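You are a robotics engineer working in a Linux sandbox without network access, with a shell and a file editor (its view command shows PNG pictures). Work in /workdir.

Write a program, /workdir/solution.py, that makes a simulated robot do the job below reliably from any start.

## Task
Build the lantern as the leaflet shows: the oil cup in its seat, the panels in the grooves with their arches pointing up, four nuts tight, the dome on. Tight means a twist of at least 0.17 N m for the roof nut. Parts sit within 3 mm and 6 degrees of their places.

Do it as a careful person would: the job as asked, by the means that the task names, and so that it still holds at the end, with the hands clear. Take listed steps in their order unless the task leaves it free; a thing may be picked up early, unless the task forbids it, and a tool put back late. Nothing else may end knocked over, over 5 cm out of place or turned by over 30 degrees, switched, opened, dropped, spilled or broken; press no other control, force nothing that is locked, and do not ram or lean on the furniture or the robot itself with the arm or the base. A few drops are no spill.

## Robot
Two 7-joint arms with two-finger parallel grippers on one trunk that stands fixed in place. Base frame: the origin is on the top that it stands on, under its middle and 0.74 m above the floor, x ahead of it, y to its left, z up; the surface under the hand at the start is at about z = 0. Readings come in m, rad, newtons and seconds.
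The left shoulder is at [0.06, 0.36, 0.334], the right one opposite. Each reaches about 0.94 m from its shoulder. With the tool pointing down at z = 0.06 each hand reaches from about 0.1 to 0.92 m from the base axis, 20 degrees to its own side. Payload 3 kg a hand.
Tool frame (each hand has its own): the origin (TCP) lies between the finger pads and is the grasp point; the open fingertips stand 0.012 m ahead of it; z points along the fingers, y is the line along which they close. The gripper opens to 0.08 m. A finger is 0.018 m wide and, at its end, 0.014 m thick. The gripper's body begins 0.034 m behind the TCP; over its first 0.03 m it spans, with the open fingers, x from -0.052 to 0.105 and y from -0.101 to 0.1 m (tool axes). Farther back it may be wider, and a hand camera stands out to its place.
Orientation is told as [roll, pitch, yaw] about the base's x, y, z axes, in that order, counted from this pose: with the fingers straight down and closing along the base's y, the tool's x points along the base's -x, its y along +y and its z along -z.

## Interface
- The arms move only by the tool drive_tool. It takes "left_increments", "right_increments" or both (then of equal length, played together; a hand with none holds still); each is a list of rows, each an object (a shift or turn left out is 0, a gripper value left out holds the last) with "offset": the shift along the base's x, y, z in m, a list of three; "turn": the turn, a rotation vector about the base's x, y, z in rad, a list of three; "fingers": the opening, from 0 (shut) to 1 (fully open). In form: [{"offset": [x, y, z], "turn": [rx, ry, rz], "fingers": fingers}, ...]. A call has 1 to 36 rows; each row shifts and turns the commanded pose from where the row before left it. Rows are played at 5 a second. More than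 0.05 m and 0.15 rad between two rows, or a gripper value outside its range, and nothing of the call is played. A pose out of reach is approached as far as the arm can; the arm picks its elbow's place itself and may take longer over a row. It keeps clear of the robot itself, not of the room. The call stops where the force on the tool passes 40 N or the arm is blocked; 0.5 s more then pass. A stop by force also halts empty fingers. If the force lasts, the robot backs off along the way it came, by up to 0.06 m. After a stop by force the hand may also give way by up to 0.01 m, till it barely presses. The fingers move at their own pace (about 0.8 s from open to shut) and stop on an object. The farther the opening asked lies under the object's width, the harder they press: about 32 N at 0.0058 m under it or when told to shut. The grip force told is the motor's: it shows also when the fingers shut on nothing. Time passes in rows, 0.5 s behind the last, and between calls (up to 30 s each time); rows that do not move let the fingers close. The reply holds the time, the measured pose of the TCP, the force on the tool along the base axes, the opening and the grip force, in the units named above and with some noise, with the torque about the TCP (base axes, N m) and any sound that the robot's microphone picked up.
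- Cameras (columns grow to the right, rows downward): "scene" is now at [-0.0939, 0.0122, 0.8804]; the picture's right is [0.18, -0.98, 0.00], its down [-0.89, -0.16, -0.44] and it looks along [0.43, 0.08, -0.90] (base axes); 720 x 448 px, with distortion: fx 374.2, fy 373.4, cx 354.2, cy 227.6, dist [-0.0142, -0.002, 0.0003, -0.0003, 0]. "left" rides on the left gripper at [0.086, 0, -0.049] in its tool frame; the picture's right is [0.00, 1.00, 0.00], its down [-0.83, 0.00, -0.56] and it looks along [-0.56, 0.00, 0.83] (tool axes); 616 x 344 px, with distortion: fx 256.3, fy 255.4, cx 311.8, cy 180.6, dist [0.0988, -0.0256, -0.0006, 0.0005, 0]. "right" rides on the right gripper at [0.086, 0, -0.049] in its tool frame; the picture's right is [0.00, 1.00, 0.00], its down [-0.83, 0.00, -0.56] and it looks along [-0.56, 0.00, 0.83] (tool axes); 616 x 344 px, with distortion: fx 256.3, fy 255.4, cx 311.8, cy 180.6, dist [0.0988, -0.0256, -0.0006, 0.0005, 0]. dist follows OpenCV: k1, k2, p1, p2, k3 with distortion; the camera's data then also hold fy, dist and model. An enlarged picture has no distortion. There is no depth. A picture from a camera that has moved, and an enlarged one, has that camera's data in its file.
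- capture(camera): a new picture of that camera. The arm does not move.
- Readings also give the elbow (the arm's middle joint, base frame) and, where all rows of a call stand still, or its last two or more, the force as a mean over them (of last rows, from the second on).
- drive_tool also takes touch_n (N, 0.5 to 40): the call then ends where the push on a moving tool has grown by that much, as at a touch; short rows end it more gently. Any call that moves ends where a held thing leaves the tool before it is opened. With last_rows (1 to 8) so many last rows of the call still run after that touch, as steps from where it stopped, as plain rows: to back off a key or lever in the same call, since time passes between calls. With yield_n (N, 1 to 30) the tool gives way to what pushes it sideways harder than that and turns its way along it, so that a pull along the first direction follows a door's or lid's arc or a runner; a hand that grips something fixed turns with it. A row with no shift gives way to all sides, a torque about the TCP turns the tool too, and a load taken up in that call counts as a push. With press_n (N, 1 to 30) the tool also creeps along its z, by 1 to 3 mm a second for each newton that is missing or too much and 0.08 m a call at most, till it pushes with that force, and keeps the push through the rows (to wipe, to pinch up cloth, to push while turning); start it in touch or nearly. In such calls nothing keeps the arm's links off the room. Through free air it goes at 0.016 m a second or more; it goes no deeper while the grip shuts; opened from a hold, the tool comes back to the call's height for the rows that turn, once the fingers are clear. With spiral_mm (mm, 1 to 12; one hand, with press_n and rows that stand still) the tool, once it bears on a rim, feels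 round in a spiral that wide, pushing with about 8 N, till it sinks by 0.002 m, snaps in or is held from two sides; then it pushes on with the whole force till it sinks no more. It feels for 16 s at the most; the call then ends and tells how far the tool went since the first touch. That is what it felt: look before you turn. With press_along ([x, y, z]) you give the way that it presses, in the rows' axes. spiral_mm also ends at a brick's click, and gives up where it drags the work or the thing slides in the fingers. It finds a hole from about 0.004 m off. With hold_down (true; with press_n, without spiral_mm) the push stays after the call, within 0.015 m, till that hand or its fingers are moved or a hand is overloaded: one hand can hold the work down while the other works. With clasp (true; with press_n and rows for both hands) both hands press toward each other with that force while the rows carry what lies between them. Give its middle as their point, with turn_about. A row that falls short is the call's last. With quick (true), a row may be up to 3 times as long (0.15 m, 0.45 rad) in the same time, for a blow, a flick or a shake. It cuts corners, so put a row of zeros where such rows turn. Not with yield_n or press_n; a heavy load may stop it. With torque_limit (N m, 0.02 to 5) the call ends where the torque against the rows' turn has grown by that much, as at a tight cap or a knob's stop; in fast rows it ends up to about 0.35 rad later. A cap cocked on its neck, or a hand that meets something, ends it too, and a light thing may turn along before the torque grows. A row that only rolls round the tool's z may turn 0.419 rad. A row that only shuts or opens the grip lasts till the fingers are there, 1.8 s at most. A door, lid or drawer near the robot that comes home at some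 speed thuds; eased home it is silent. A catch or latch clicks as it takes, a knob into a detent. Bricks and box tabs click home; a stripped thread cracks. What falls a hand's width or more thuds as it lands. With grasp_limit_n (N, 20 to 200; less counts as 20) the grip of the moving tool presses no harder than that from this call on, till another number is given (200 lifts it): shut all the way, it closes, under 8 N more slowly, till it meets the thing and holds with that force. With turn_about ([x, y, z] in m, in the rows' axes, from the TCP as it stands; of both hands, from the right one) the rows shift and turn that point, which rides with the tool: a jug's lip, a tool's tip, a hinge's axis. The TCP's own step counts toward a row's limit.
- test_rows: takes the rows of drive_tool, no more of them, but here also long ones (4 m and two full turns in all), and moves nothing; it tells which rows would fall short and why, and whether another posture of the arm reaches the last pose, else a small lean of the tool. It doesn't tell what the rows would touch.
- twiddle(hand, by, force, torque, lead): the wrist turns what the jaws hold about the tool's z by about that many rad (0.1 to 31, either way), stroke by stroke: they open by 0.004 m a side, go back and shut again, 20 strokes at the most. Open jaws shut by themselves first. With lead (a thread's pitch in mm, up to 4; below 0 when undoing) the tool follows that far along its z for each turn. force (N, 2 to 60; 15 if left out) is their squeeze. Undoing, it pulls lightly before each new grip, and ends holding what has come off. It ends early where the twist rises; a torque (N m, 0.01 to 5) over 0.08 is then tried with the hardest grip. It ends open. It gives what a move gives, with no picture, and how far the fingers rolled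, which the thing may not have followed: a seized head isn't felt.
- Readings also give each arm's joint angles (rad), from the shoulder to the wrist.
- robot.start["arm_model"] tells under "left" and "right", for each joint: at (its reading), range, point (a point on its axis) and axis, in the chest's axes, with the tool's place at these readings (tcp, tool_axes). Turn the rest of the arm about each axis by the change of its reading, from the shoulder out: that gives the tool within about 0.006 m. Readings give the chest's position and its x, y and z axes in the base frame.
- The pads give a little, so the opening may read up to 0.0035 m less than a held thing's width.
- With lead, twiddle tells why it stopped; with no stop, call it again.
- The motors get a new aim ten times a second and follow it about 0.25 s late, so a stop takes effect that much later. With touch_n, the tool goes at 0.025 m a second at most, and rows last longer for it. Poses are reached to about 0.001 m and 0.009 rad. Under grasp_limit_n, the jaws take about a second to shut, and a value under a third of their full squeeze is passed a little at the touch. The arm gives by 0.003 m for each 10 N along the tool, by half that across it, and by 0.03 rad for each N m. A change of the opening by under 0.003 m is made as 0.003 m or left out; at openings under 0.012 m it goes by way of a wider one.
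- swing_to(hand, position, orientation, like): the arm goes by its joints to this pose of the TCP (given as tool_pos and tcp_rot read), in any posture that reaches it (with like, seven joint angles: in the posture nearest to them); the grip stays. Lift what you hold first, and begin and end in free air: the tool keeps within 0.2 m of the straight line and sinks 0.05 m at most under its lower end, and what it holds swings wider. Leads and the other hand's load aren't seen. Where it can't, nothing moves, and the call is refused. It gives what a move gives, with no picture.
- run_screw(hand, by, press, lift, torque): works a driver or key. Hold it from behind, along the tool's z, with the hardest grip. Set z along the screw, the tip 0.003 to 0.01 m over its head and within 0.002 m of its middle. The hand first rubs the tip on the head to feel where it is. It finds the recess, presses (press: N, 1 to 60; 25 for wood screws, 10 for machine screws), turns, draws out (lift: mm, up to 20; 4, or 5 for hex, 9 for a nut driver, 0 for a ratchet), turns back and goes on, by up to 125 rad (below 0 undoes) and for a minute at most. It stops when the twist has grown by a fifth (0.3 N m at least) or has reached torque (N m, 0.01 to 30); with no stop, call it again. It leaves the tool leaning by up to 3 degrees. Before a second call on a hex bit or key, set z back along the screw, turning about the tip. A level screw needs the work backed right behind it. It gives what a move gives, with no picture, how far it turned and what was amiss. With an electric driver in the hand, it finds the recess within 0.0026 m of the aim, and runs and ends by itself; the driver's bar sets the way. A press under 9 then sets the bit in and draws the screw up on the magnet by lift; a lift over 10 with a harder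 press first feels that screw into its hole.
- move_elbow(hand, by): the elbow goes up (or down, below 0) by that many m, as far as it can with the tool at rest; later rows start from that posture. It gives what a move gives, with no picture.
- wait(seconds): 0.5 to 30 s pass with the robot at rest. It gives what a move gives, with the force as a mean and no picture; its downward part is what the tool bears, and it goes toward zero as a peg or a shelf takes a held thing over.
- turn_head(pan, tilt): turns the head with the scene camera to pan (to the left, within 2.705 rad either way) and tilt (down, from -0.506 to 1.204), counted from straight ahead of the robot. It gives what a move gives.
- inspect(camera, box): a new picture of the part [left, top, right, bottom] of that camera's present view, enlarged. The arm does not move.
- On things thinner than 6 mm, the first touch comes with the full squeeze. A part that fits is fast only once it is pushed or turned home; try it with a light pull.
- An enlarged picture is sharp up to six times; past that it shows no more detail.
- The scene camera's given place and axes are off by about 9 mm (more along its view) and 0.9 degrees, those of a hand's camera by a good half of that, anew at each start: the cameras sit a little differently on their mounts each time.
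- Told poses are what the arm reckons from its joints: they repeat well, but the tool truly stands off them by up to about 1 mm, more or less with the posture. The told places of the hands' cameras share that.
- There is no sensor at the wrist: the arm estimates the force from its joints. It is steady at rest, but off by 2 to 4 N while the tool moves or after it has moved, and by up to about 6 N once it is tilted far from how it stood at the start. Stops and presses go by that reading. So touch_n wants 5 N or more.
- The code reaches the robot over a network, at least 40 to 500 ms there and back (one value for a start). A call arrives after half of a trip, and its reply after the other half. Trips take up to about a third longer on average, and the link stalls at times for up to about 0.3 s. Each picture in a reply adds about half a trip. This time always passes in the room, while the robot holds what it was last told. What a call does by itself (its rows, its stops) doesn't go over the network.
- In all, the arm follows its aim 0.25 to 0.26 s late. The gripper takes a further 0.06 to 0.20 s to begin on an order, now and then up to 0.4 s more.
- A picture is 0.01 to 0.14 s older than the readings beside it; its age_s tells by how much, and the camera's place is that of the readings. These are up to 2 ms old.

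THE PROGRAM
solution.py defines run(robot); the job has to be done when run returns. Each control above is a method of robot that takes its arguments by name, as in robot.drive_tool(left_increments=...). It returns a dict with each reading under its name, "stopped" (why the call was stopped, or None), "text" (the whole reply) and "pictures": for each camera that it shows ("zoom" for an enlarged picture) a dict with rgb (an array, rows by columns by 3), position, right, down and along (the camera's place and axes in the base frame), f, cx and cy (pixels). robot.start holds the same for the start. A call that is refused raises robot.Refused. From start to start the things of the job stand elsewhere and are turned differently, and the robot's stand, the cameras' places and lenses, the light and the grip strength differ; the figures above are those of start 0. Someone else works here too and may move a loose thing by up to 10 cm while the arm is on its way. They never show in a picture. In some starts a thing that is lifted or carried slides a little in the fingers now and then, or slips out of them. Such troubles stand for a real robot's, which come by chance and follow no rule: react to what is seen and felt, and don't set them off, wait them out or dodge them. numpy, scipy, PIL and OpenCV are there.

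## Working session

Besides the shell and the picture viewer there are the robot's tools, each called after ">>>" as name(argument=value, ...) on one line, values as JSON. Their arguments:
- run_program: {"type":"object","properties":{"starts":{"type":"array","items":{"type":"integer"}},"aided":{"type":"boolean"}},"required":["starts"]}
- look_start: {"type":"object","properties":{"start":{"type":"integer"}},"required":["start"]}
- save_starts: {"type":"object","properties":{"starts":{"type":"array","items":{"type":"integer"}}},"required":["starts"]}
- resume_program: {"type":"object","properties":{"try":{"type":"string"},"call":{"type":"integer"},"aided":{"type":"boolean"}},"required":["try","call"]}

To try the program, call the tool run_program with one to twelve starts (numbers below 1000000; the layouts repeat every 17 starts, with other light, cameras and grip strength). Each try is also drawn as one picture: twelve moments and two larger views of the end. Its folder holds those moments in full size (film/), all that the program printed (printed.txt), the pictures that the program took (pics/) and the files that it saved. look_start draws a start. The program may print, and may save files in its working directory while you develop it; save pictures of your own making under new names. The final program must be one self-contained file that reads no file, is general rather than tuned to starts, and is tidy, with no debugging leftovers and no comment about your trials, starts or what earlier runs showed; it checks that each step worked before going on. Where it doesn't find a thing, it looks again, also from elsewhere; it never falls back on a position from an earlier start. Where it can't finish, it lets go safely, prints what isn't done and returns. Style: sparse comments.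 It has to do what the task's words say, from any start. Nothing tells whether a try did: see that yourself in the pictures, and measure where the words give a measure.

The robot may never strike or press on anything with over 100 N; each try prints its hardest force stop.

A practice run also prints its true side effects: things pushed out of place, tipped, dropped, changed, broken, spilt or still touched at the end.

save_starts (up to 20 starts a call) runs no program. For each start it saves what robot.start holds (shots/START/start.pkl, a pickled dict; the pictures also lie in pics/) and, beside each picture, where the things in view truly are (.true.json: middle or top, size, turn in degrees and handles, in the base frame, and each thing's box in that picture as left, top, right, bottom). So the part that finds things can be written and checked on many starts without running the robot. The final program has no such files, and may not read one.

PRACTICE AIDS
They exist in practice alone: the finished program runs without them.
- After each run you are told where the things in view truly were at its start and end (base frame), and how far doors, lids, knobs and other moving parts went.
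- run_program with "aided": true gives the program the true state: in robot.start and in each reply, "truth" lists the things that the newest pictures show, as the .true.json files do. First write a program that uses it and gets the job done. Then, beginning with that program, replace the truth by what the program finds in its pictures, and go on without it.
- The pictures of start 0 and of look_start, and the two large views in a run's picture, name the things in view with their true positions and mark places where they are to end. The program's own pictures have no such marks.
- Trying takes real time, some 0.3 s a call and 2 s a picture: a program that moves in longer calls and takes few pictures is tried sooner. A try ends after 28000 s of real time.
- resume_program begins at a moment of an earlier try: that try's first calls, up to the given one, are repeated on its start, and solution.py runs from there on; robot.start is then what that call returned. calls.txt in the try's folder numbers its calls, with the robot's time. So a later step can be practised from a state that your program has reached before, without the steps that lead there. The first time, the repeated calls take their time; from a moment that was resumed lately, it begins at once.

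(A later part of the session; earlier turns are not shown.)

```bash
cd /workdir; cat src/f_job.py
```

```text
# ---------------------------------------------------------------- handling

STEEPEST = 58 * DEG
MIDDLE = np.array([0.38, 0])
FROM_ABOVE = 0, -12, 12, -24, 24, -36, 36, 46, 55
FROM_BESIDE = [sign * lean for lean in (44, 62, 78, 93, 108, 124, 138) for sign in (1, -1)]
EDGEWAYS = [spin(z=90 * DEG), spin(z=-90 * DEG)]
# How far a part may have slid down or aside between the pads, and how much better it then has to fit.
SLIDES = (0, 0, 0), (0.003, 0, 0.055), (0.011, 0, 0.12), (0.019, 0, 0.12), (0, 0.003, 0.08)
Plan = namedtuple('Plan', 'cost seat arm pinch grasp posture', defaults=[np.inf, 0] + [None] * 4)


class Pinch:
    """A way to take a part, in mm and degrees.

    The pads close at a height over its foot, with the tool leaning from its axis and drawn back; the hand
    lifts it by hover, and has to let go when it is still short of its seat.
    """

    def __init__(self, height, width, opening, hover, leans, spins=turns(24), back=0, short=0, thin=False):
        self.width, self.opening = width * MM, opening * MM
        self.hover, self.back, self.short = hover * MM, back * MM, short * MM
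        self.clearance, self.bite = (0.3 * MM, -0.5 * MM) if thin else (2.5 * MM, 4 * MM)
        self.poses = np.array([yaw @ shift(z=up * MM) @ spin(y=lean * DEG) @ FINGERS_DOWN @ shift(z=-self.back)
                               for up, lean in np.broadcast(height, leans) for yaw in spins])
        self.tips = MM * np.array([(x, side * y, 12) for x in (-9, 9) for side in (-1, 1)
                                   for y in (width / 2, opening / 2 + 12)])

    def grasps(self, pose, boxes):
        """Tool poses in the part's frame, raised till the fingertips clear what is under them, and their costs."""
        tools = pose @ self.poses
        tips = placed(tools, self.tips)
        lift = np.maximum(height(tips, boxes) + self.clearance - tips[..., 2], 0).max(1)
        depth = np.abs(tools[:, 2, :3]) @ [0.009, 0, 0.012 - self.back]
        tools[:, 2, 3] += lift
        fair = (tilt_of(tools) < STEEPEST) & (lift < depth - self.bite)
        return inv(pose) @ tools[fair], (1.2 * tilt_of(tools) + 5 * np.abs(tools[:, 2, 1]))[fair]

    def descents(self, goals, sweep=0.):
        """Key poses of the way down to each goal, from the goal up."""
        twists = [goals @ spin(z=angle) for angle in (-sweep, sweep) if sweep]
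        return np.stack(twists + [shift(z=self.hover * part) @ goals for part in (0, 0.25, 0.6, 1)], 1)


# The pinches that a part can be mounted with, and further ones to move it with.
# A panel slides the last of its way by itself: held down there, it would lever the posts over.
MOUNTING = {'cup': [Pinch(25, 39.5, 60, 80, FROM_ABOVE), Pinch(19, 38, 56, 80, FROM_BESIDE)],
            'post': [Pinch(91, 14, 28, 135, FROM_ABOVE, turns(4)), Pinch(91, 14, 28, 90, (44, -44, 54, -54), turns(4))],
            'panel': [Pinch(83, 2, 20, 105, (0, -12, 12, -24, 24, -36, 36, 48), turns(2), short=35),
                      Pinch(72, 74, 80, 90, (44, -44, 54, -54), EDGEWAYS, short=51, thin=True)],
            'roof': [Pinch((20.5, 22, 22, 23, 23, 23), 54, 74, 80, (0, -12, 12, -24, 24, 36))],
            'nut': [Pinch(16.5, 25, 40, 70, [0])],
            'dome': [Pinch(66, 15, 36, 70, FROM_ABOVE), Pinch(23, 57, 76, 80, FROM_BESIDE)]}
MOVING = {**MOUNTING,
          'post': [Pinch(at, 14, 26, 70, FROM_BESIDE[2:-2], turns(4)) for at in (57, 25, 91)],
          'panel': [Pinch(at, 74, 80, 70, (48, -48, 62, -62, 118, -118, 132, -132), EDGEWAYS, thin=True)
                    for at in (45, 18, 74)],
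          'nut': [Pinch(16.5, 25, 40, 70, FROM_ABOVE), Pinch(14.5, 25, 38, 70, FROM_BESIDE, back=6)]}
ANYHOW = Pinch(0, 0, 48, 60, FROM_ABOVE)
SHUT = Pinch(0, 0, 0, 70, (0, -20, 20, -40, 40),
             [yaw @ spin(x=roll * DEG) for yaw in turns(24) for roll in (0, -20, 20)], back=12)
BY_STUD = Pinch(121, 6, 40, 70, [0])
RING = Pinch(25.5, 31, 44, 70, (0, -12, 12), [SAME, spin(z=np.pi)])


class Handler:
    """Takes parts, carries them and puts them on the table."""

    def __init__(self, robot):
        self.cell, self.base = Cell(robot), Thing('base')
        self.reserved = []
        self.unsure, self.parted = set(), set()

    def hand_of(self, thing):
        return thing.holder if thing.holder in self.cell.arms else None

    def loose(self):
        return [thing for thing in self.cell.standing() if thing.holder is None and thing.kind in MOVING]

    def placings(self, arm, thing, pinch, grasps, seats, sweep=0.):
        """Cost and hovering posture for each grasp at each seat."""
        goals = np.array([shift(z=pinch.short * seat[2, 2]) @ seat @ grasp for grasp in grasps for seat, _ in seats])
        _, first, index = np.unique(goals.reshape(-1, 16).round(4) + 0., axis=0, return_index=True, return_inverse=True)
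        goals, index = goals[first], index.ravel()
        outward = goals[:, :2, 3] - self.base.pose[:2, 3]
        facing = np.sum(unit(goals[:, :2, 0]) * unit(outward), 1)
        fair = np.abs(facing) > 0.97 if sweep else tilt_of(goals) < STEEPEST
        costs, postures = np.full(len(goals), np.inf), np.zeros((len(goals), 7))
        costs[fair], postures[fair] = arm.rate(pinch.descents(goals[fair], sweep), pinch.opening, [thing])
        costs += 1.2 * tilt_of(goals) + 0.2 * (abs(norm(outward, axis=1) - 0.05) < 0.03) * (1 - facing)
        return (costs[index].reshape(len(grasps), -1) + [cost for _, cost in seats],
                postures[index].reshape(len(grasps), -1, 7))

    def blind(self, arm, thing, tools):
        """Whether something stands between the camera and a thing when the hand is just over these poses."""
        eyes = (shift(z=0.03) @ tools @ arm.eye)[:, :3, 3]
        sight = np.linspace(eyes, cloud([thing]).mean(0), 30)[:-5]
        return distance(sight, self.cell.boxes((thing.holder or thing).family())).min(0) < 0.003

    def choose(self, thing, pinches, seats, sweep=0., limit=np.inf):
        """The cheapest plan to take a thing to one of the seats."""
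        best, boxes = Plan(limit), self.cell.boxes([thing])
        for rank, pinch in enumerate(pinches):
            origin = shift(*cloud([thing]).mean(0)) if pinch is ANYHOW else thing.pose
            grasps, extra = pinch.grasps(origin, boxes)
            grasps, extra = inv(thing.pose) @ origin @ grasps, extra + 0.5 * rank
            fair = tilt_of(np.array([seat for seat, _ in seats])[:, None] @ grasps).min(0) < STEEPEST
            for arm in self.cell.arms:
                chosen = np.flatnonzero(fair & (extra < best.cost))
                costs, postures = arm.rate(pinch.descents(thing.pose @ grasps[chosen]), pinch.opening, [thing])
                costs += extra[chosen] + 0.2 * (np.abs(arm.joints - REST)[:6].max() < 0.1)
                costs += 1.5 * self.blind(arm, thing, thing.pose @ grasps[chosen])
                cheap = [k for k in np.argsort(costs) if costs[k] < best.cost][:max(5, 300 // len(seats))]
                if cheap:
                    later = self.placings(arm, thing, pinch, grasps[chosen[cheap]], seats, sweep)[0]
                    costs = costs[cheap, None] + later
                    if costs.min() < best.cost:
                        k, seat = np.unravel_index(costs.argmin(), costs.shape)
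                        best = Plan(costs.min(), seat, arm, pinch, grasps[chosen[cheap[k]]], postures[cheap[k]])
        return best

    def free_spots(self, thing, count):
        """Roomy places in the middle part of the table, each with a cost."""
        cell = self.cell
        spots = np.stack(np.meshgrid(np.arange(0.22, cell.far - 0.12, 0.02), np.arange(-0.44, 0.45, 0.02), 0), -1)
        spots = spots.reshape(-1, 3)
        boxes = cell.boxes(thing.family()) + self.reserved
        boxes.append((self.base.pose, LANTERN))
        points = apply(LYING[thing.kind] if thing.kind in MARKS else SAME, thing.shape.points)
        room = distance(spots, boxes) - max(norm(points[:, :2], axis=1).max(), 0.018)
        tall = distance(spots + [0, 0, 0.09], [box for box in boxes if box[1][4] > 0.06])
        feet = distance(spots, cell.columns)
        costs = (20 * np.maximum(0.06 - room, 0) + 8 * np.maximum(0.17 - tall, 0) + 8 * np.maximum(0.25 - feet, 0)
                 + norm(spots[:, :2] - MIDDLE, axis=1) + 0.5 * norm(spots[:, :2] - thing.pose[:2, 3], axis=1))
        costs[(room < 0.008) | (spots[:, 1] < cell.right + 0.1)] = np.inf
        chosen = []
        while len(chosen) < count and np.isfinite(costs.min()):
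            chosen.append((shift(*spots[costs.argmin()]), costs.min()))
            costs[norm(spots - chosen[-1][0][:3, 3], axis=1) < 0.07] = np.inf
        if not chosen:
            raise Trouble('there is no free place on the table')
        return chosen

    def table_seats(self, thing, attitude, count=4):
        return [(spot @ yaw @ attitude, cost) for spot, cost in self.free_spots(thing, count) for yaw in turns(12)]

    def mislay(self, thing):
        thing.attach(None, thing.pose)
        self.cell.things += [thing] * (thing not in self.cell.things)
        self.cell.missing.append(thing)
        self.unsure.add(thing)

    def lose(self, thing, why):
        self.mislay(thing)
        raise Trouble(why)

    def locate(self, arm, view, thing, spread):
        """Measures a thing on the table, as far as the view shows it; if it has gone, it counts as missing."""
        points, before = cloud(thing.family()), thing.pose
        others = [other for other in self.cell.standing() if other not in thing.family()]
        if np.mean(view.shows(view.project(points)) & ~view.hidden(points, others)) < 0.2:
            return
        spins, rise = not (upright(thing) and thing.kind in ROUND), 0.002 * (not upright(thing))
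        support = view.fit(thing, shift(*cloud([thing]).mean(0)), [spread, spread, rise, 0, 0, spins * spread * 12],
                           self.cell.known())
        thing.move(shift(z=before[2, 3] - thing.pose[2, 3]) @ thing.pose)
        shown = view.outline(thing.family()) & ~view.outline(view.fingers + arm.load)
        table = view.masks()[1][shown].mean() if shown.any() else 1
        if support < 0.25 or table > (0.45 if thing.kind == 'panel' else 0.3):
            thing.move(before)
            arm.barred += [arm.pose] * (thing.kind in RACKED)
            self.lose(thing, f'the {thing.kind} is not where it was')

    def refine(self, view, thing):
        """Measures a part within the play that its holder leaves it."""
        lean = 0.02 if thing.holder is self.base else 0.1
        play = {'post': [0.001, 0.001, 0, 0.015, 0.015, 0.1], 'panel': [0.002, 0.001, 0, lean, 0.005, 0.02],
                'roof': [0.002, 0.002, 0, 0, 0, 0.02]}.get(thing.kind, [0.002, 0.002, 0, 0, 0, 0])
        return view.fit(thing, thing.pose, play, self.cell.known())

    def holds(self, arm):
        return abs(arm.opening - arm.width) < min(0.003, 0.6 * arm.width)

    def check_hold(self, arm, thing):
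        if not self.holds(arm):
            raise Trouble(f'the {thing.kind} has slipped in the fingers')

    def measure_held(self, arm, view, thing, slides=SLIDES):
        """Measures how a part lies between the pads; a slide is believed only if it fits clearly better."""
        self.check_hold(arm, thing)
        if thing.kind in MARKS:
            thing.attach(arm, squared(thing.place))
        before, known, tried = thing.pose, self.cell.known(), []
        play = [0.0002, 0.0006, 0, 0.008, 0.015, 0.01] if thing.kind in MARKS else [0.001, 0.0006, 0, 0.003, 0.003, 0]
        level = frame(arm.pose[:3, 3], [np.cross(arm.pose[:3, 1], [0, 0, 1]), arm.pose[:3, 1], [0, 0, 1]])
        for drop, aside, doubt in slides:
            thing.move(shift(z=-drop) @ before)
            if thing.kind in ROUND:
                support = view.fit(thing, level, [0.0003 + aside, 0.0006, 0.004 * (not aside), 0, 0, 0], known)
            else:
                if doubt:
                    view.fit(thing, level, [aside, 0, 0.004 * (not aside), 0, 0, 0], known)
                support = view.fit(thing, arm.pose, play, known)
            # Most edges of a post or panel look the same after it has slid down.
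            tried.append((support - doubt / (4 if drop and thing.kind in MARKS else 1), thing.pose))
        support, pose = max(tried, key=lambda entry: entry[0])
        thing.move(pose if support > 0.25 else before)
        if support <= 0.25:
            raise Trouble(f'the {thing.kind} cannot be made out in the fingers')

    def over(self, thing, goal):
        """The pose from which the open fingers come straight down round a thing."""
        way = unit([0, 0, 1] - goal[2, 1] * goal[:3, 1])
        return shift(*way * np.clip(cloud([thing])[:, 2].max() - goal[2, 3] + 0.022, 0.015, 0.06)) @ goal

    def hover(self, thing, plan):
        """Brings the open hand over a thing."""
        arm, root, planned = plan.arm, thing.holder or thing, thing.pose
        self.cell.other(arm).park()
        arm.travel(plan.posture)
        self.locate(arm, arm.look(cloud(root.family()), 0.02), root, 0.014)
        if norm(gap(planned, thing.pose)[0]) > 0.01:
            raise Trouble(f'the {thing.kind} stands off the place that was planned for')
        arm.go(self.over(thing, thing.pose @ plan.grasp), opening=plan.pinch.opening)

    def approach(self, thing, plan):
        """Brings the open hand over a thing and measures it from close by."""
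        arm, root = plan.arm, thing.holder or thing
        self.hover(thing, plan)
        view = arm.look(cloud([thing]))
        if root is thing:
            self.locate(arm, view, thing, 0.004)
            if thing.kind in MARKS and not upright(thing) and turn_right_way([view], thing, self.cell.known()):
                thing.move(lying(thing, LYING[thing.kind]))
                raise Trouble(f'the {thing.kind} lies the other way round than was planned for')
        elif self.refine(view, thing) < (0.3 if thing in self.unsure or root is self.base else 0.5):
            self.lose(thing, f'the {thing.kind} is not in its place in the {root.kind}')
        elif thing.kind == 'post':
            self.unsure.discard(thing)
            if find_grooves(view, thing):
                raise Trouble('the post has its grooves on other sides than was planned for')

    def reach(self, thing, plan):
        arm, goal = plan.arm, thing.pose @ plan.grasp
        arm.go(shift(*0.7 * gap(goal, self.over(thing, goal))[0]) @ goal)
        deeper = 0.003 * (plan.pinch.bite < 0)
        if arm.go(shift(z=-deeper) @ goal, step=0.004, touch=7) and gap(goal, arm.pose)[0][2] > 0.002:
            arm.barred.append(goal)
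            raise Trouble(f'the hand met something on its way down to the {thing.kind}')

    def take(self, thing, plan):
        arm, pinch = plan.arm, plan.pinch
        self.reach(thing, plan)
        arm.grip(0)
        if arm.opening < 0.001 or pinch.width and abs(arm.opening - pinch.width) > 0.003:
            arm.grip(pinch.opening)
            arm.barred.append(arm.pose)
            raise Trouble(f'the fingers did not close well on the {thing.kind}')
        askew = gap(inv(plan.grasp), inv(arm.pose) @ thing.pose)[0]
        thing.attach(arm, shift(askew[0], 0, askew[2]) @ inv(plan.grasp))
        arm.pinch, arm.width, arm.patience = pinch, arm.opening, 3
        arm.drive([{'offset': [0, 0, 0.002]}] * 2)
        arm.rise(0.016, step=0.005)
        arm.rise(pinch.hover - 0.02, step=0.03)
        self.check_hold(arm, thing)

    def carry(self, arm, thing, seats, sweep=0.):
        """Brings the held thing over the best of the seats and tells which that is."""
        costs, postures = self.placings(arm, thing, arm.pinch, [inv(thing.place)], seats, sweep)
        if not np.isfinite(costs.min()):
            raise Trouble(f'the {thing.kind} cannot be brought to its place as it is held')
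        arm.travel(postures[0, costs.argmin()])
        return int(costs.argmin())

    def release(self, arm, thing, holder, place):
        arm.grip(arm.pinch.opening)
        thing.attach(holder, place)
        arm.rise(0.03, step=0.01)
        arm.rise(0.04)

    def set_down(self, arm, thing, seats, rest=None):
        """Puts the held thing on the table. Without a rest pose that it comes to, it has to be looked for."""
        seat = seats[self.carry(arm, thing, seats)][0]
        arm.go(shift(z=0.03) @ seat @ inv(thing.place))
        if rest is not None:
            self.measure_held(arm, arm.look(cloud([thing]), 0.015), thing)
        arm.go(shift(z=-0.004) @ seat @ inv(thing.place), step=0.002, touch=5)
        self.cell.things += [thing] * (thing not in self.cell.things)
        if rest is None:
            self.mislay(thing)
            self.release(arm, thing, None, thing.pose)
        else:
            self.release(arm, thing, None, levelled(thing.pose, rest))
            self.locate(arm, arm.look(cloud([thing]), 0.02), thing, 0.008)

    def put_away(self, arm, thing):
        """Puts a held thing on the table as it is, or with the hand straightened."""
        straight = spin(*unit(np.cross(arm.pose[:3, 2], [0, 0, -1])) * tilt_of(arm.pose))
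        options = [(thing.pose, 0, 0), (straight @ thing.pose, 0.003, 1.5), (straight @ thing.pose, 0.015, 3)]
        seats = [(seat, cost + extra) for pose, up, extra in options
                 for seat, cost in self.table_seats(thing, shift(z=up) @ grounded(thing.kind, pose), 14)]
        self.set_down(arm, thing, seats)

    def shift_to(self, thing, pinches, seats, rest, limit):
        """Moves a thing to one of these places on the table; False if no arm can at less than this cost."""
        plan = self.choose(thing, pinches, seats, limit=limit)
        if plan.arm:
            self.approach(thing, plan)
            self.take(thing, plan)
            self.set_down(plan.arm, thing, seats, rest)
        return bool(plan.arm)

    def stand_up(self, thing, limit):
        """Sets a round part upright in a roomy place; a lying one with the hand tilted one way, then the other."""
        leans = (0,) if upright(thing) or thing.kind != 'nut' else (8, 16)
        stances = {lean: shift(z=8.6 * MM * np.sin(lean * DEG)) @ spin(y=lean * DEG) for lean in leans}
        seats = [(seat, cost + lean / 15) for lean in leans for seat, cost in self.table_seats(thing, stances[lean])]
        return self.shift_to(thing, MOVING[thing.kind], seats, SAME, limit)

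    def lay_down(self, thing, limit):
        """Lays a part in a roomy place, turned so that a tilted hand can take it there."""
        rest, pinch = LYING[thing.kind], (MOVING if thing.kind in ROUND else MOUNTING)[thing.kind][-1]
        grasps = pinch.grasps(rest, [])[0]
        grasps = grasps[(tilt_of(grasps) < STEEPEST) & (np.abs((rest @ grasps)[:, 2, 1]) < 0.01)]
        seats = self.table_seats(thing, rest)
        later = np.min([self.placings(arm, thing, pinch, grasps, seats)[0] for arm in self.cell.arms], (0, 1))
        seats = [(seat, cost) for (seat, _), cost in zip(seats, later) if np.isfinite(cost)]
        return bool(seats) and self.shift_to(thing, MOVING[thing.kind], seats, rest, limit)

    def fetch(self, thing, limit):
        """Takes a part any way round and puts it in a roomy place."""
        return self.shift_to(thing, [ANYHOW], self.table_seats(thing, grounded(thing.kind, thing.pose)), None, limit)

    def make_room(self, thing):
        """Moves a loose part to a better place or attitude; False if no hand gets at it."""
        return not thing.holder and any(
            thing.kind not in MARKS and self.stand_up(thing, limit)
            or thing.kind in LYING and not upright(thing) and self.lay_down(thing, limit)
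            or thing.kind == 'nut' and self.fetch(thing, limit) for limit in (5.3, np.inf))

    def open_ways(self, thing):
        """Short shifts over the table that nothing bars to a thing, those to the most room first."""
        balls, ways = placed(thing.pose, filling(thing)), np.insert(0.06 * circle(16), 2, 0, 1)
        tracks = balls + np.linspace(0, ways, 7, axis=1)[:, :, None]
        room = distance(tracks, self.cell.boxes([thing]) + self.cell.columns).min(2)
        ends = tracks[:, -1].mean(1)
        costs = norm(ends[:, :2] - MIDDLE, axis=1) - 3 * np.minimum(room[:, -1], 0.08) + RANDOM.uniform(0, 0.1, 16)
        fair = (room.min(1) > min(room[0, 0] - 0.003, 0.02)) & (ends[:, 1] > self.cell.right + 0.06)
        return [ways[k] for k in np.argsort(costs) if fair[k]]

    def rake(self, thing):
        """Pushes a loose part toward open ground with the shut fingers, or draws it with their tips on top of it."""
        balls = filling(thing)
        spots, low = placed(thing.pose, balls), cloud([thing])[:, 2].min()
        top = max(spots, key=lambda spot: spot[2] - 2 * norm((spot - spots.mean(0))[:2])) + [0, 0, balls[0, 3]]
        for way, behind in product(self.open_ways(thing), (True, False)[int(top[2] - low < 0.012):]):
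            back = behind * (0.025 - ((cloud([thing]) - top) @ unit(way)).min())
            tools = shift(*top - back * unit(way) - [0, 0, behind * (top[2] - low - 0.008)]) @ SHUT.poses
            way = way + back * unit(way) / 2
            paths = np.stack([shift(*way * part + [0, 0, up * (top[2] - low + 0.04)]) @ tools
                              for part, up in ((1, 1), (1, 0), (0.5, 0), (0, 0), (0, 1))], 1)
            for arm in self.cell.arms:
                costs, postures = arm.rate(paths, 0, [thing])
                costs += 2 * tilt_of(tools)
                if np.isfinite(costs.min()):
                    self.cell.other(arm).park()
                    arm.travel(postures[costs.argmin()])
                    arm.go(shift(z=0.02) @ tools[costs.argmin()], opening=0)
                    self.mislay(thing)
                    arm.go(shift(z=-0.003 if behind else -0.015) @ tools[costs.argmin()], step=0.002, touch=6)
                    push = {'touch_n': 15} if behind else {'press_n': 6, 'press_along': [0, 0, -1]}
                    arm.drive([{'offset': (way / 20).tolist()}] * 20, **push)
                    return True
        return False

    def clear_round(self, thing):
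        """Moves a loose neighbour away from a thing; False if there is none left that a hand gets at."""
        for other in sorted(self.loose(), key=lambda other: norm(gap(thing.pose, other.pose)[0])):
            near = distance(cloud([thing]), other.boxes()).min() < 0.03 + 1.5 * cloud([other])[:, 2].max()
            if near and other is not thing and (thing, other) not in self.parted and self.make_room(other):
                self.parted.add((thing, other))
                return True
        return False
```

```bash
cd /workdir; cat src/g_job.py
```

```text
# ---------------------------------------------------------------- the job

STROKE = 0.835
EASY = 2.5
# How high over its seat a part first meets the lantern.
ENTRY = {'cup': 0.005, 'post': 0.011, 'panel': 0.092, 'roof': 0.012, 'nut': 0.009, 'dome': 0.007}
# How far over its seat it may be let go.
HOME = {'cup': 0.003, 'post': 0.005, 'panel': 0.02, 'roof': 0.005, 'nut': 0.0076, 'dome': 0.004}


class Job(Handler):
    def __init__(self, robot):
        super().__init__(robot)
        self.racks = [Thing('post rack'), Thing('panel rack')]
        self.parts = [Thing('cup'), *self.racks[0].load, *self.racks[1].load, Thing('roof'),
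                      *[Thing('nut') for _ in range(4)], Thing('dome')]
        self.done, self.slack, self.leaning, self.panels_checked = set(), set(), set(), False

    def mounted(self, kind):
        return [part for part in self.base.load if part.kind == kind]

    def settled(self, part):
        doubted = part in self.slack | self.leaning or part.kind == 'post' and part in self.unsure
        if doubted or part.holder is not self.base:
            return False
        ways, angles = gap(part.place, np.array(PLACES[part.kind]))
        return np.any(np.all(np.abs(ways) < [0.007, 0.007, 0.003], 1) & (norm(angles, axis=1) < 0.5))

    def vacancies(self, part):
        """The places on the base that are left for a part, as seats, and how far the hand turns there.

        A post that no hand brings in the right way round may go in otherwise and be turned afterwards.
        """
        spins = SPINS['post'] if part.kind == 'post' and part.holder is not self.base else [SAME]
        options = [(place @ turn, 3 * bool(k)) for k, turn in enumerate(spins)
                   for place in vacant(PLACES[part.kind], self.base, part)]
        return ([place for place, _ in options], [(self.base.pose @ place, cost) for place, cost in options],
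                STROKE * (part.kind == 'nut'))

    # ------------------------------------------------------------ making ready

    def rehearse(self, site, rated, ignored=()):
        """Thinks the build through with the base at a site; tells the sum of the costs that rated gives the parts."""
        saved, missing = [(thing, thing.holder, thing.place) for thing in [self.base, *self.parts]], self.cell.missing
        self.cell.missing = [*missing, *ignored]
        self.base.attach(None, site)
        total = 0.
        for part in self.parts:
            if part.holder is not self.base and np.isfinite(total):
                places, *goal = self.vacancies(part)
                plan = rated(part, *goal)
                total += plan.cost
                part.attach(self.base, places[plan.seat])
        for thing, holder, place in saved:
            thing.attach(holder, place)
        self.cell.missing = missing
        return total

    def effort(self, part, seats, sweep):
        """What a part costs at its best seat; a loose one could be moved first, so its own place doesn't count."""
        pinch = MOUNTING[part.kind][0]
        if part.holder in self.racks:
            return self.choose(part, MOUNTING[part.kind][:-1], seats, sweep)
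        grasps = pinch.poses[::24 if part.kind in ROUND else 1]
        costs = np.min([self.placings(arm, part, pinch, grasps, seats, sweep)[0] for arm in self.cell.arms], (0, 1))
        return Plan(costs.min(), costs.argmin())

    def pull(self, way):
        """The cheapest plan to pull the base this way by its ring, and the loose parts that lie in its track."""
        base, loose, best = self.base, self.loose(), Plan()
        track = placed(np.array([shift(*way * part) @ base.pose for part in np.linspace(0, 1, 15)]), filling(base))
        room = distance(track, self.cell.boxes([base, *loose]) + self.cell.columns).min(1)
        tools = shift(*base.pose[:3, 3]) @ spin(z=heading(way) + np.pi / 2) @ RING.poses
        paths = np.stack([shift(*way * part + [0, 0, up * RING.hover]) @ tools
                          for part, up in ((1, 1), (1, 0), (0.5, 0), (0, 0), (0, 1))], 1)
        for arm in self.cell.arms if room.min() > min(room[0] - 0.002, 0.02) else ():
            costs, postures = arm.rate(paths, RING.opening, [base, *loose])
            costs += 1.2 * tilt_of(tools)
            if costs.min() < best.cost:
                best = Plan(costs.min(), 0, arm, RING, inv(base.pose) @ tools[costs.argmin()], postures[costs.argmin()])
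        return best, [part for part in loose if distance(track, part.boxes()).min() < 0.02
                      or best.arm and distance(placed(paths[:, 1:4], hand_balls(0.04)), part.boxes()).min() < 0.02]

    def site_base(self):
        """Pulls the base toward the middle of the table if there is no room to work where it stands."""
        base, options = self.base, []
        if np.isfinite(self.rehearse(base.pose, self.effort, self.loose())):
            return
        inward = heading(MIDDLE - base.pose[:2, 3])
        for length, angle in product((0.07, 0.13, 0.2, 0.28), (-60, -30, 0, 30, 60)):
            way = length * spin(z=inward + angle * DEG)[:3, 0]
            plan, blockers = self.pull(way)
            if plan.arm and (length < 0.2 or len(options) < 3):
                cost = self.rehearse(shift(*way) @ base.pose, self.effort, self.loose())
                print('site', way, cost, plan.cost, len(blockers))  # dev
                if np.isfinite(cost):
                    options.append((cost + plan.cost + 3 * len(blockers) + 10 * length, way, plan, blockers))
        for _, way, plan, blockers in sorted(options, key=lambda option: option[0]):
            self.reserved = [(shift(*way * part) @ base.pose, LANTERN) for part in np.linspace(0, 1, 6)]
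            if all(self.make_room(part) for part in blockers):
                self.drag(plan, way)
                break
        self.reserved = []

    def drag(self, plan, way):
        arm, base = plan.arm, self.base
        self.approach(base, plan)
        self.reach(base, plan)
        arm.grip(RING.width)
        arm.go(shift(*way) @ arm.pose, step=0.008)
        arm.pinch = RING
        self.release(arm, base, None, shift(*way) @ base.pose)
        self.locate(arm, arm.look(cloud([base]), 0.02), base, 0.014)

    def prepare(self, part):
        """Stands a nut up, and moves a part that the lantern would hem in; False if no hand gets at it yet."""
        def rated(other, *goal):
            return self.choose(part, MOUNTING[part.kind], *goal) if other is part else Plan(0)

        return upright(part) and self.rehearse(self.base.pose, rated) < EASY or self.make_room(part) and upright(part)

    def make_ready(self):
        self.persist(self.site_base)
        waiting = [part for part in self.loose() if part.kind != 'cup']
        for _ in range(3):
            waiting = [part for part in waiting if not self.persist(self.prepare, part)]

    # ------------------------------------------------------------ mounting

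    def guides(self, part, place):
        """The mounted parts that a part goes into or onto."""
        if part.kind in ('nut', 'dome'):
            return self.mounted('roof')
        posts = sorted(self.mounted('post'), key=lambda post: norm((post.place - place)[:2, 3]))
        return posts[:{'panel': 2, 'roof': 4}.get(part.kind, 0)]

    def seat(self, part, place):
        """Where a part belongs, going by its guides."""
        pose, guides = self.base.pose @ place, self.guides(part, place)
        if part.kind == 'panel':
            a, b = (min(apply(post.pose, GROOVE_TOPS), key=lambda top: norm(top - pose[:3, 3])) for post in guides)
            return shift(*(a + b)[:2] / 2, pose[2, 3]) @ spin(z=heading((b - a) * np.sign((b - a) @ pose[:3, 0])))
        if part.kind == 'roof':
            pose[:2, 3] = np.mean([(post.pose @ shift(z=0.115))[:2, 3] for post in guides], 0)
        elif guides:
            roof = guides[0]
            pose = roof.pose @ inv(min(PLACES['roof'], key=lambda ideal: norm(ideal - roof.place))) @ place
        return pose

    def sight(self, arm, part, place):
        """Measures the held part and its seat, first in a wide picture, then in a close one."""
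        view = arm.look(cloud(self.base.family() + [part]))
        self.measure_held(arm, view, part)
        self.locate(arm, view, self.base, 0.006)
        seat, points = self.seat(part, place), cloud([part])
        points = points[points[:, 2] < points[:, 2].min() + 0.05]
        view = arm.look(np.vstack([points, seat[:3, 3] + [0, 0, ENTRY[part.kind]]]), 0.025)
        self.measure_held(arm, view, part, SLIDES[:1])
        if not self.mounted('roof'):
            view.fit(self.base, seat, [0.002, 0.002, 0, 0, 0, 0.005], self.cell.known())
        if part.kind != 'roof':
            for guide in self.guides(part, place):
                self.refine(view, guide)

    def twist(self, arm, nut, angle, **options):
        arm.drive([{'turn': [0, 0, angle / 12]}] * 12, turn_about=gap(arm.pose, nut.pose)[0].tolist(), **options)

    def feel(self, arm):
        arm.drive([{}] * 3, press_n=8, press_along=[0, 0, -1], spiral_mm=4)

    def insert(self, arm, part, place):
        """Lowers the held part into its seat, or starts a nut on its stud; on a rim it feels for the way in."""
        short = arm.pinch.short
        entry = ENTRY[part.kind] - short

        def aim(height):
            return shift(z=short + height) @ self.seat(part, place) @ inv(part.place)

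        def left():
            return gap(aim(0), arm.pose)[0][2]

        view = arm.look(cloud(self.base.family() + [part]))
        self.measure_held(arm, view, part)
        self.locate(arm, view, self.base, 0.012)
        arm.go(aim(entry + 0.03), step=0.03)
        for _ in range(3):
            arm.go(aim(entry + 0.012), step=0.004, touch=10)
            self.sight(arm, part, place)
            for height in (0.008, 0.005, 0.002):
                if arm.go(aim(entry + height), touch=10):
                    break
            if part.kind == 'nut':
                arm.go(aim(0.004), step=0.002, touch=6)
                self.twist(arm, part, -2 * STROKE, press_n=5, press_along=[0, 0, -1])
            elif part.kind == 'panel':
                if arm.go(aim(entry - 0.008), step=0.002, touch=6):
                    self.feel(arm)
                if 0 < left() < entry - 0.004:
                    arm.go(aim(0), step=0.005, touch=8)
            elif arm.go(aim(-0.004), step=0.002, touch=6) and left() > HOME[part.kind] - 0.0005:
                print(part.kind, 'left', (gap(aim(0), arm.pose)[0] / MM).round(1), arm.reading('contact_force'))  # dev
                self.feel(arm)
                print(part.kind, 'felt', (gap(aim(0), arm.pose)[0] / MM).round(1), arm.reading('contact_force'))  # dev
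            print(part.kind, 'left', (gap(aim(0), arm.pose)[0] / MM).round(1), arm.reading('contact_force'))  # dev
            self.check_hold(arm, part)
            if left() < HOME[part.kind]:
                return
            if part.kind == 'nut':
                self.twist(arm, part, 2 * STROKE)
            if not self.withdraw(arm, entry + 0.012 - left()):
                return
        if part.kind == 'roof':
            self.doubt_posts()
        raise Trouble(f'the {part.kind} does not go into its place')

    def withdraw(self, arm, height):
        """Lifts a hand; False if what it holds is fast."""
        arm.rise(0.002)
        return not arm.rise(max(height - 0.002, 0.002), step=0.003, touch=12)

    def screw(self, arm, nut, place):
        """Runs a nut that has just been started down in quick strokes, then twists it till the wrist feels it tight."""
        end = shift(*nut.pose[:2, 3], place[2, 3] + 0.0195) @ spin(z=heading(-arm.pose[:3, 0])) @ FINGERS_DOWN
        forth = [{'fingers': 0}] + [{'turn': [0, 0, -STROKE / 2]}] * 4
        back = [{'fingers': 0.39}] + [{'turn': [0, 0, STROKE / 2]}] * 4
        started = nut.holder is arm
        arm.grip(0.031)
        nut.attach(self.base, place)
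        self.slack.add(nut)
        arm.go(end)
        for _ in range(6 * started):
            if arm.drive((back + forth) * 3) or arm.opening < 0.02:
                break
        # A weak grip slips before the higher twist is reached.
        if self.tighten(arm, end, 0.19, 24) and (self.tighten(arm, end, 0.27, 3) or self.tighten(arm, end, 0.19, 2)):
            self.slack.remove(nut)

    def tighten(self, arm, end, torque, rounds):
        for _ in range(rounds):
            arm.grip(0.031)
            arm.go(end @ spin(z=-2 * STROKE))
            reply = self.cell.call('twiddle', hand=arm.name, by=2 * STROKE, lead=1, torque=torque, force=40)
            stopped = reply['stopped']
            print('twiddle', stopped)  # dev
            if stopped and ('twist' in stopped or 'nothing' in stopped):
                return 'twist' in stopped
        return False

    def corner_plan(self, part, pinch):
        """The cheapest plan to reach down to a mounted post or nut with room to turn the hand both ways."""
        seats, plans = [(part.pose @ yaw, 0) for yaw in turns(24)], []
        for arm in self.cell.arms:
            costs, postures = self.placings(arm, part, pinch, pinch.poses[:1], seats, STROKE)
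            plans.append(Plan(costs.min(), 0, arm, pinch, pinch.poses[costs.argmin()], postures[0, costs.argmin()]))
        plan = min(plans, key=lambda plan: plan.cost)
        if np.isinf(plan.cost):
            raise Trouble(f'no hand reaches the {part.kind} on the lantern')
        return plan

    def return_to(self, nut):
        """Brings an open hand down round a nut that is on its stud, and tells which hand that is."""
        plan = self.corner_plan(nut, MOUNTING['nut'][0])
        self.approach(nut, plan)
        self.reach(nut, plan)
        plan.arm.pinch = plan.pinch
        plan.arm.go(plan.arm.pose @ spin(z=STROKE))
        return plan.arm

    def plumb(self, post):
        """The pose of a mounted post if it stood straight."""
        places = [place @ turn for place in PLACES['post'] for turn in SPINS['post']]
        return self.base.pose @ min(places, key=lambda place: norm(place - post.place))

    def leans(self, view, post):
        """Whether a post is seen to lean so far that it will not right itself."""
        before, seat, supports = post.pose, self.plumb(post), []
        for play in (0.015, 0.1):
            post.move(seat)
            supports.append(view.fit(post, seat, [0.001, 0.001, 0, play, play, 0.07], self.cell.known()))
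        far = post.pose[2, 2] < np.cos(2 * DEG)
        post.move(before)
        return far and supports[1] > max(supports[0] + 0.1, 0.55)

    def doubt_posts(self):
        self.leaning = set(self.mounted('post'))
        self.done -= self.leaning
        self.panels_checked = False

    def straighten(self, post):
        """Sets a mounted post upright by closing the fingers on its stud from two sides."""
        post.move(self.plumb(post))
        plan = self.corner_plan(post, BY_STUD)
        arm = plan.arm
        self.hover(post, plan)
        self.reach(post, plan)
        for angle in (-45, 45, -45):
            arm.go(post.pose @ plan.grasp @ spin(z=angle * DEG))
            arm.grip(0)
            caught = abs(arm.opening - BY_STUD.width) < 0.002
            arm.grip(BY_STUD.opening)
        arm.rise(0.06, step=0.02)
        if not caught:
            raise Trouble('the fingers did not close well on the stud')
        self.leaning.remove(post)

    def check_panels(self):
        """Looks at the panels from several sides while they can still be put right."""
        supports = {panel: [] for panel in self.mounted('panel')}
        for view in self.cell.look_round(self.base.pose[:3, 3]):
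            view.fit(self.base, self.base.pose, [0.006, 0.006, 0, 0, 0, 0.07], self.cell.known())
            for panel in supports:
                before = panel.pose
                if abs(apply(inv(before), view.pose[:3, 3])[1]) > 0.03:
                    supports[panel].append(self.refine(view, panel))
                    panel.move(before)
        print('panels', [np.round(s, 2) for s in supports.values()])  # dev
        self.panels_checked = True
        for panel in supports:
            if max(supports[panel], default=1) < 0.6:
                self.done.remove(panel)
                self.mislay(panel)

    def verify(self, arm, part):
        """Looks whether a part that was let go sits in its place, or has stuck on its way down."""
        view = arm.look(cloud(self.base.family()), 0.015)
        self.locate(arm, view, self.base, 0.012)
        seat = part.pose
        tried = [(self.refine(view, part), part.pose)]
        for height in np.arange(0.007, 0.01 + arm.pinch.short, 0.008):
            part.move(shift(z=height) @ seat)
            tried.append((view.fit(part, seat, [0.0003, 0.0003, 0.004, 0, 0, 0], self.cell.known()) - 0.1, part.pose))
        support, pose = max(tried, key=lambda entry: entry[0])
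        part.move(pose)
        if part.kind in MARKS and any(self.leans(view, post) for post in self.mounted('post')):
            self.doubt_posts()
        if support < (0.55 if part.kind == 'panel' else 0.3):
            self.lose(part, f'the {part.kind} is not seen in its place')

    def mount(self, part):
        """One step toward having a part in its place."""
        places, seats, sweep = self.vacancies(part)
        self.panels_checked &= part.kind != 'panel'
        if part.kind == 'nut' and part.holder is self.base:
            arm, place = self.return_to(part), min(places, key=lambda place: norm((place - part.place)[:3, 3]))
        else:
            if not self.hand_of(part):
                plan = self.choose(part, MOUNTING[part.kind], seats, sweep)
                if not plan.arm:
                    return self.free(part)
                self.approach(part, plan)
                if self.settled(part):
                    return
                self.take(part, plan)
            arm = part.holder
            place = places[self.carry(arm, part, seats, sweep)]
            self.insert(arm, part, place @ spin(z=sweep))
        if part.kind == 'nut':
            self.screw(arm, part, place)
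        self.release(arm, part, self.base, inv(self.base.pose) @ self.seat(part, place))
        self.verify(arm, part)

    def free(self, part):
        """Moves a part that no hand can mount from where it is, or else what is in its way."""
        if not (self.make_room(part) or self.clear_round(part) or not part.holder and self.rake(part)):
            raise Trouble(f'no hand can bring the {part.kind} to its place')

    # ------------------------------------------------------------ putting things right

    def berths(self, part):
        """Holders and places that a part may have come to sit in."""
        berths = [(rack, slot) for rack in self.racks if RACKED[rack.kind][0] == part.kind
                  for slot in vacant(RACKED[rack.kind][1], rack, part)]
        if all(other.holder is self.base or other.kind == part.kind for other in self.parts[:self.parts.index(part)]):
            places = {(*place[:2, 3].round(3),): place for place in self.vacancies(part)[0]}
            berths += [(self.base, place) for place in places.values()]
        return berths

    def review(self, views):
        """Corrects the places of the things that these views show, in case they were knocked."""
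        for thing, view in product(self.cell.standing(), views):
            if thing.holder is None and view.shows(view.project(cloud(thing.family()))).mean() > 0.7:
                before, turn = thing.pose, 0.15 * (not upright(thing) or thing.kind not in ROUND)
                still = view.fit(thing, before, [0.001, 0.001, 0, 0, 0, 0], self.cell.known())
                axes = shift(*cloud([thing]).mean(0))
                if view.fit(thing, axes, [0.014, 0.014, 0, 0, 0, turn], self.cell.known()) < max(still + 0.1, 0.4):
                    thing.move(before)

    def dock(self, part):
        """Gives a part to the holder that it is seen to sit in; False if there is none."""
        flips = MARKS[part.kind][1] if part.kind in MARKS else [SAME]
        for (holder, place), flip in product(self.berths(part), flips):
            seat, racked = holder.pose @ place, holder in self.racks
            poses = [part.pose @ flip @ turn for turn in SPINS[part.kind]]
            pose = max(poses, key=lambda pose: pose[:3, 0] @ seat[:3, 0])
            way, turn = gap(seat, pose)
            proud = np.clip(way[2], 0, 0.007) * (part.kind == 'nut')
            if norm(way - [0, 0, proud]) < (0.005 if racked else 0.003) and norm(turn) < (0.33 if racked else 0.14):
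                self.cell.things.remove(part)
                part.attach(holder, inv(holder.pose) @ pose if racked else shift(z=proud) @ place)
                if part.kind == 'nut':
                    self.slack.add(part)
                # The jolt that has tipped one post in its rack may have tipped them all.
                if part.kind == 'post' and racked and norm(turn[:2]) > 0.08:
                    for other in set(holder.load) - self.unsure:
                        self.mislay(other)
                return True
        return False

    def seek(self, part):
        """Finds a part that has fallen or has been moved."""
        cell, best = self.cell, (0.45, None, None)
        for spot in cell.clues(part):
            views = cell.look_round(spot)
            if not views:
                continue
            self.review(views)
            search = Search(views, part, cell.known())
            seats = [holder.pose @ place for holder, place in self.berths(part)]
            seats = [seat for seat in seats if norm(seat[:2, 3] - spot[:2]) < 0.1]
            poses = [(shift(z=up) @ seat, 0.001, 0.1) for seat in seats for up in (0, 0.006)[:1 + (part.kind == 'nut')]]
            poses += [(search.likeliest(seat @ LEANS), 0.002, 0.08) for seat in seats if part.kind in MARKS]
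            for pose, play, bonus in poses + [(pose, 0.002, 0) for pose in search.candidates(spot, cell.boxes())]:
                merit = search.merit(pose, play) + bonus
                twins = [cloud([other]).mean(0) for other in cell.known() if other.kind == part.kind]
                if merit > best[0] and all(norm(cloud([part]).mean(0) - twin) > 0.012 for twin in twins):
                    best = merit, part.pose, search
            if best[0] > 0.65:
                break
        _, pose, search = best
        if search is None:
            raise Trouble(f'the {part.kind} is nowhere to be seen')
        part.move(pose)
        points = apply(pose, search.points + search.middle)
        sunk = height(points, cell.boxes()) - points[:, 2]
        cell.missing.remove(part)
        if not self.dock(part):
            if part.kind in MARKS:
                turn_right_way(search.views, part, cell.known())
            rest = resting(part)
            part.move(shift(z=sunk[sunk < 0.006].max(initial=0)) @ part.pose if rest is None else rest)

    def lift_clear(self, arm):
        """Raises a hand with its part, or without it if that is gone or fast."""
        low = arm.pose[2, 3] < 0.2
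        for thing in list(arm.load):
            arm.grip(0)
            if arm.opening < 0.001 or low and not self.withdraw(arm, 0.02):
                self.mislay(thing)
        if not arm.load and arm.reading('grasp_force') > 5:
            arm.grip(arm.opening + 0.008)
        if low:
            arm.rise(min(0.1, 0.22 - arm.pose[2, 3]), step=0.02)
        if not arm.load:
            arm.grip(0.08)

    def recover(self, keep):
        """Lifts the hands clear, puts down what they should not keep, and finds what is missing."""
        cell = self.cell
        for arm in cell.arms:
            self.lift_clear(arm)
            arm.patience -= 1
            for thing in list(arm.load):
                if thing is not keep or arm.patience < 0 or not self.holds(arm):
                    self.put_away(arm, thing)
        if not set(cell.missing) <= set(self.parts):
            cell.find()
        while cell.missing:
            if cell.missing[0] not in self.parts:
                raise Trouble(f'the {cell.missing[0].kind} is nowhere to be seen')
            self.seek(cell.missing[0])

    def persist(self, action, *arguments):
        """Tries an action till it meets no trouble, putting things right in between."""
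        for attempt in range(12):
            try:
                if attempt or self.cell.missing:
                    self.recover(self.due() if action == self.advance else None)
                return action(*arguments)
            except Trouble as trouble:
                print('trouble:', trouble)
        raise Trouble('too many troubles in one step')

    def due(self):
        """The first part, in the leaflet's order, that is not done."""
        return next((part for part in self.parts if part not in self.done), None)

    def advance(self):
        part = self.due()
        if self.settled(part):
            self.done.add(part)
        elif part in self.leaning and part.holder is self.base:
            self.straighten(part)
        elif part.kind == 'roof' and not self.panels_checked:
            self.check_panels()
        else:
            self.mount(part)

    def build(self):
        steps = dict.fromkeys(self.parts, 0)
        while self.due():
            steps[self.due()] += 1
            if steps[self.due()] > 14:
                raise Trouble(f'the {self.due().kind} could not be mounted')
            self.persist(self.advance)

    def leave(self):
        """Puts down what the hands hold and takes them away."""
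        self.cell.missing = []
        for arm in self.cell.arms:
            try:
                self.lift_clear(arm)
                for thing in list(arm.load):
                    self.put_away(arm, thing)
                arm.park()
            except Trouble as trouble:
                print(f'the {arm.name} hand stays where it is:', trouble)


def run(robot):
    job = Job(robot)
    try:
        job.cell.survey([job.base, *job.racks, *[part for part in job.parts if not part.holder]])
        job.make_ready()
        job.build()
    except Trouble as trouble:
        print('not finished:', trouble)
    job.leave()
    for part in job.parts:
        if not job.settled(part):
            loose = part.kind == 'nut' and part.holder is job.base
            print(f'not done: a {part.kind} is not', 'tight' if loose else 'in its place')
```

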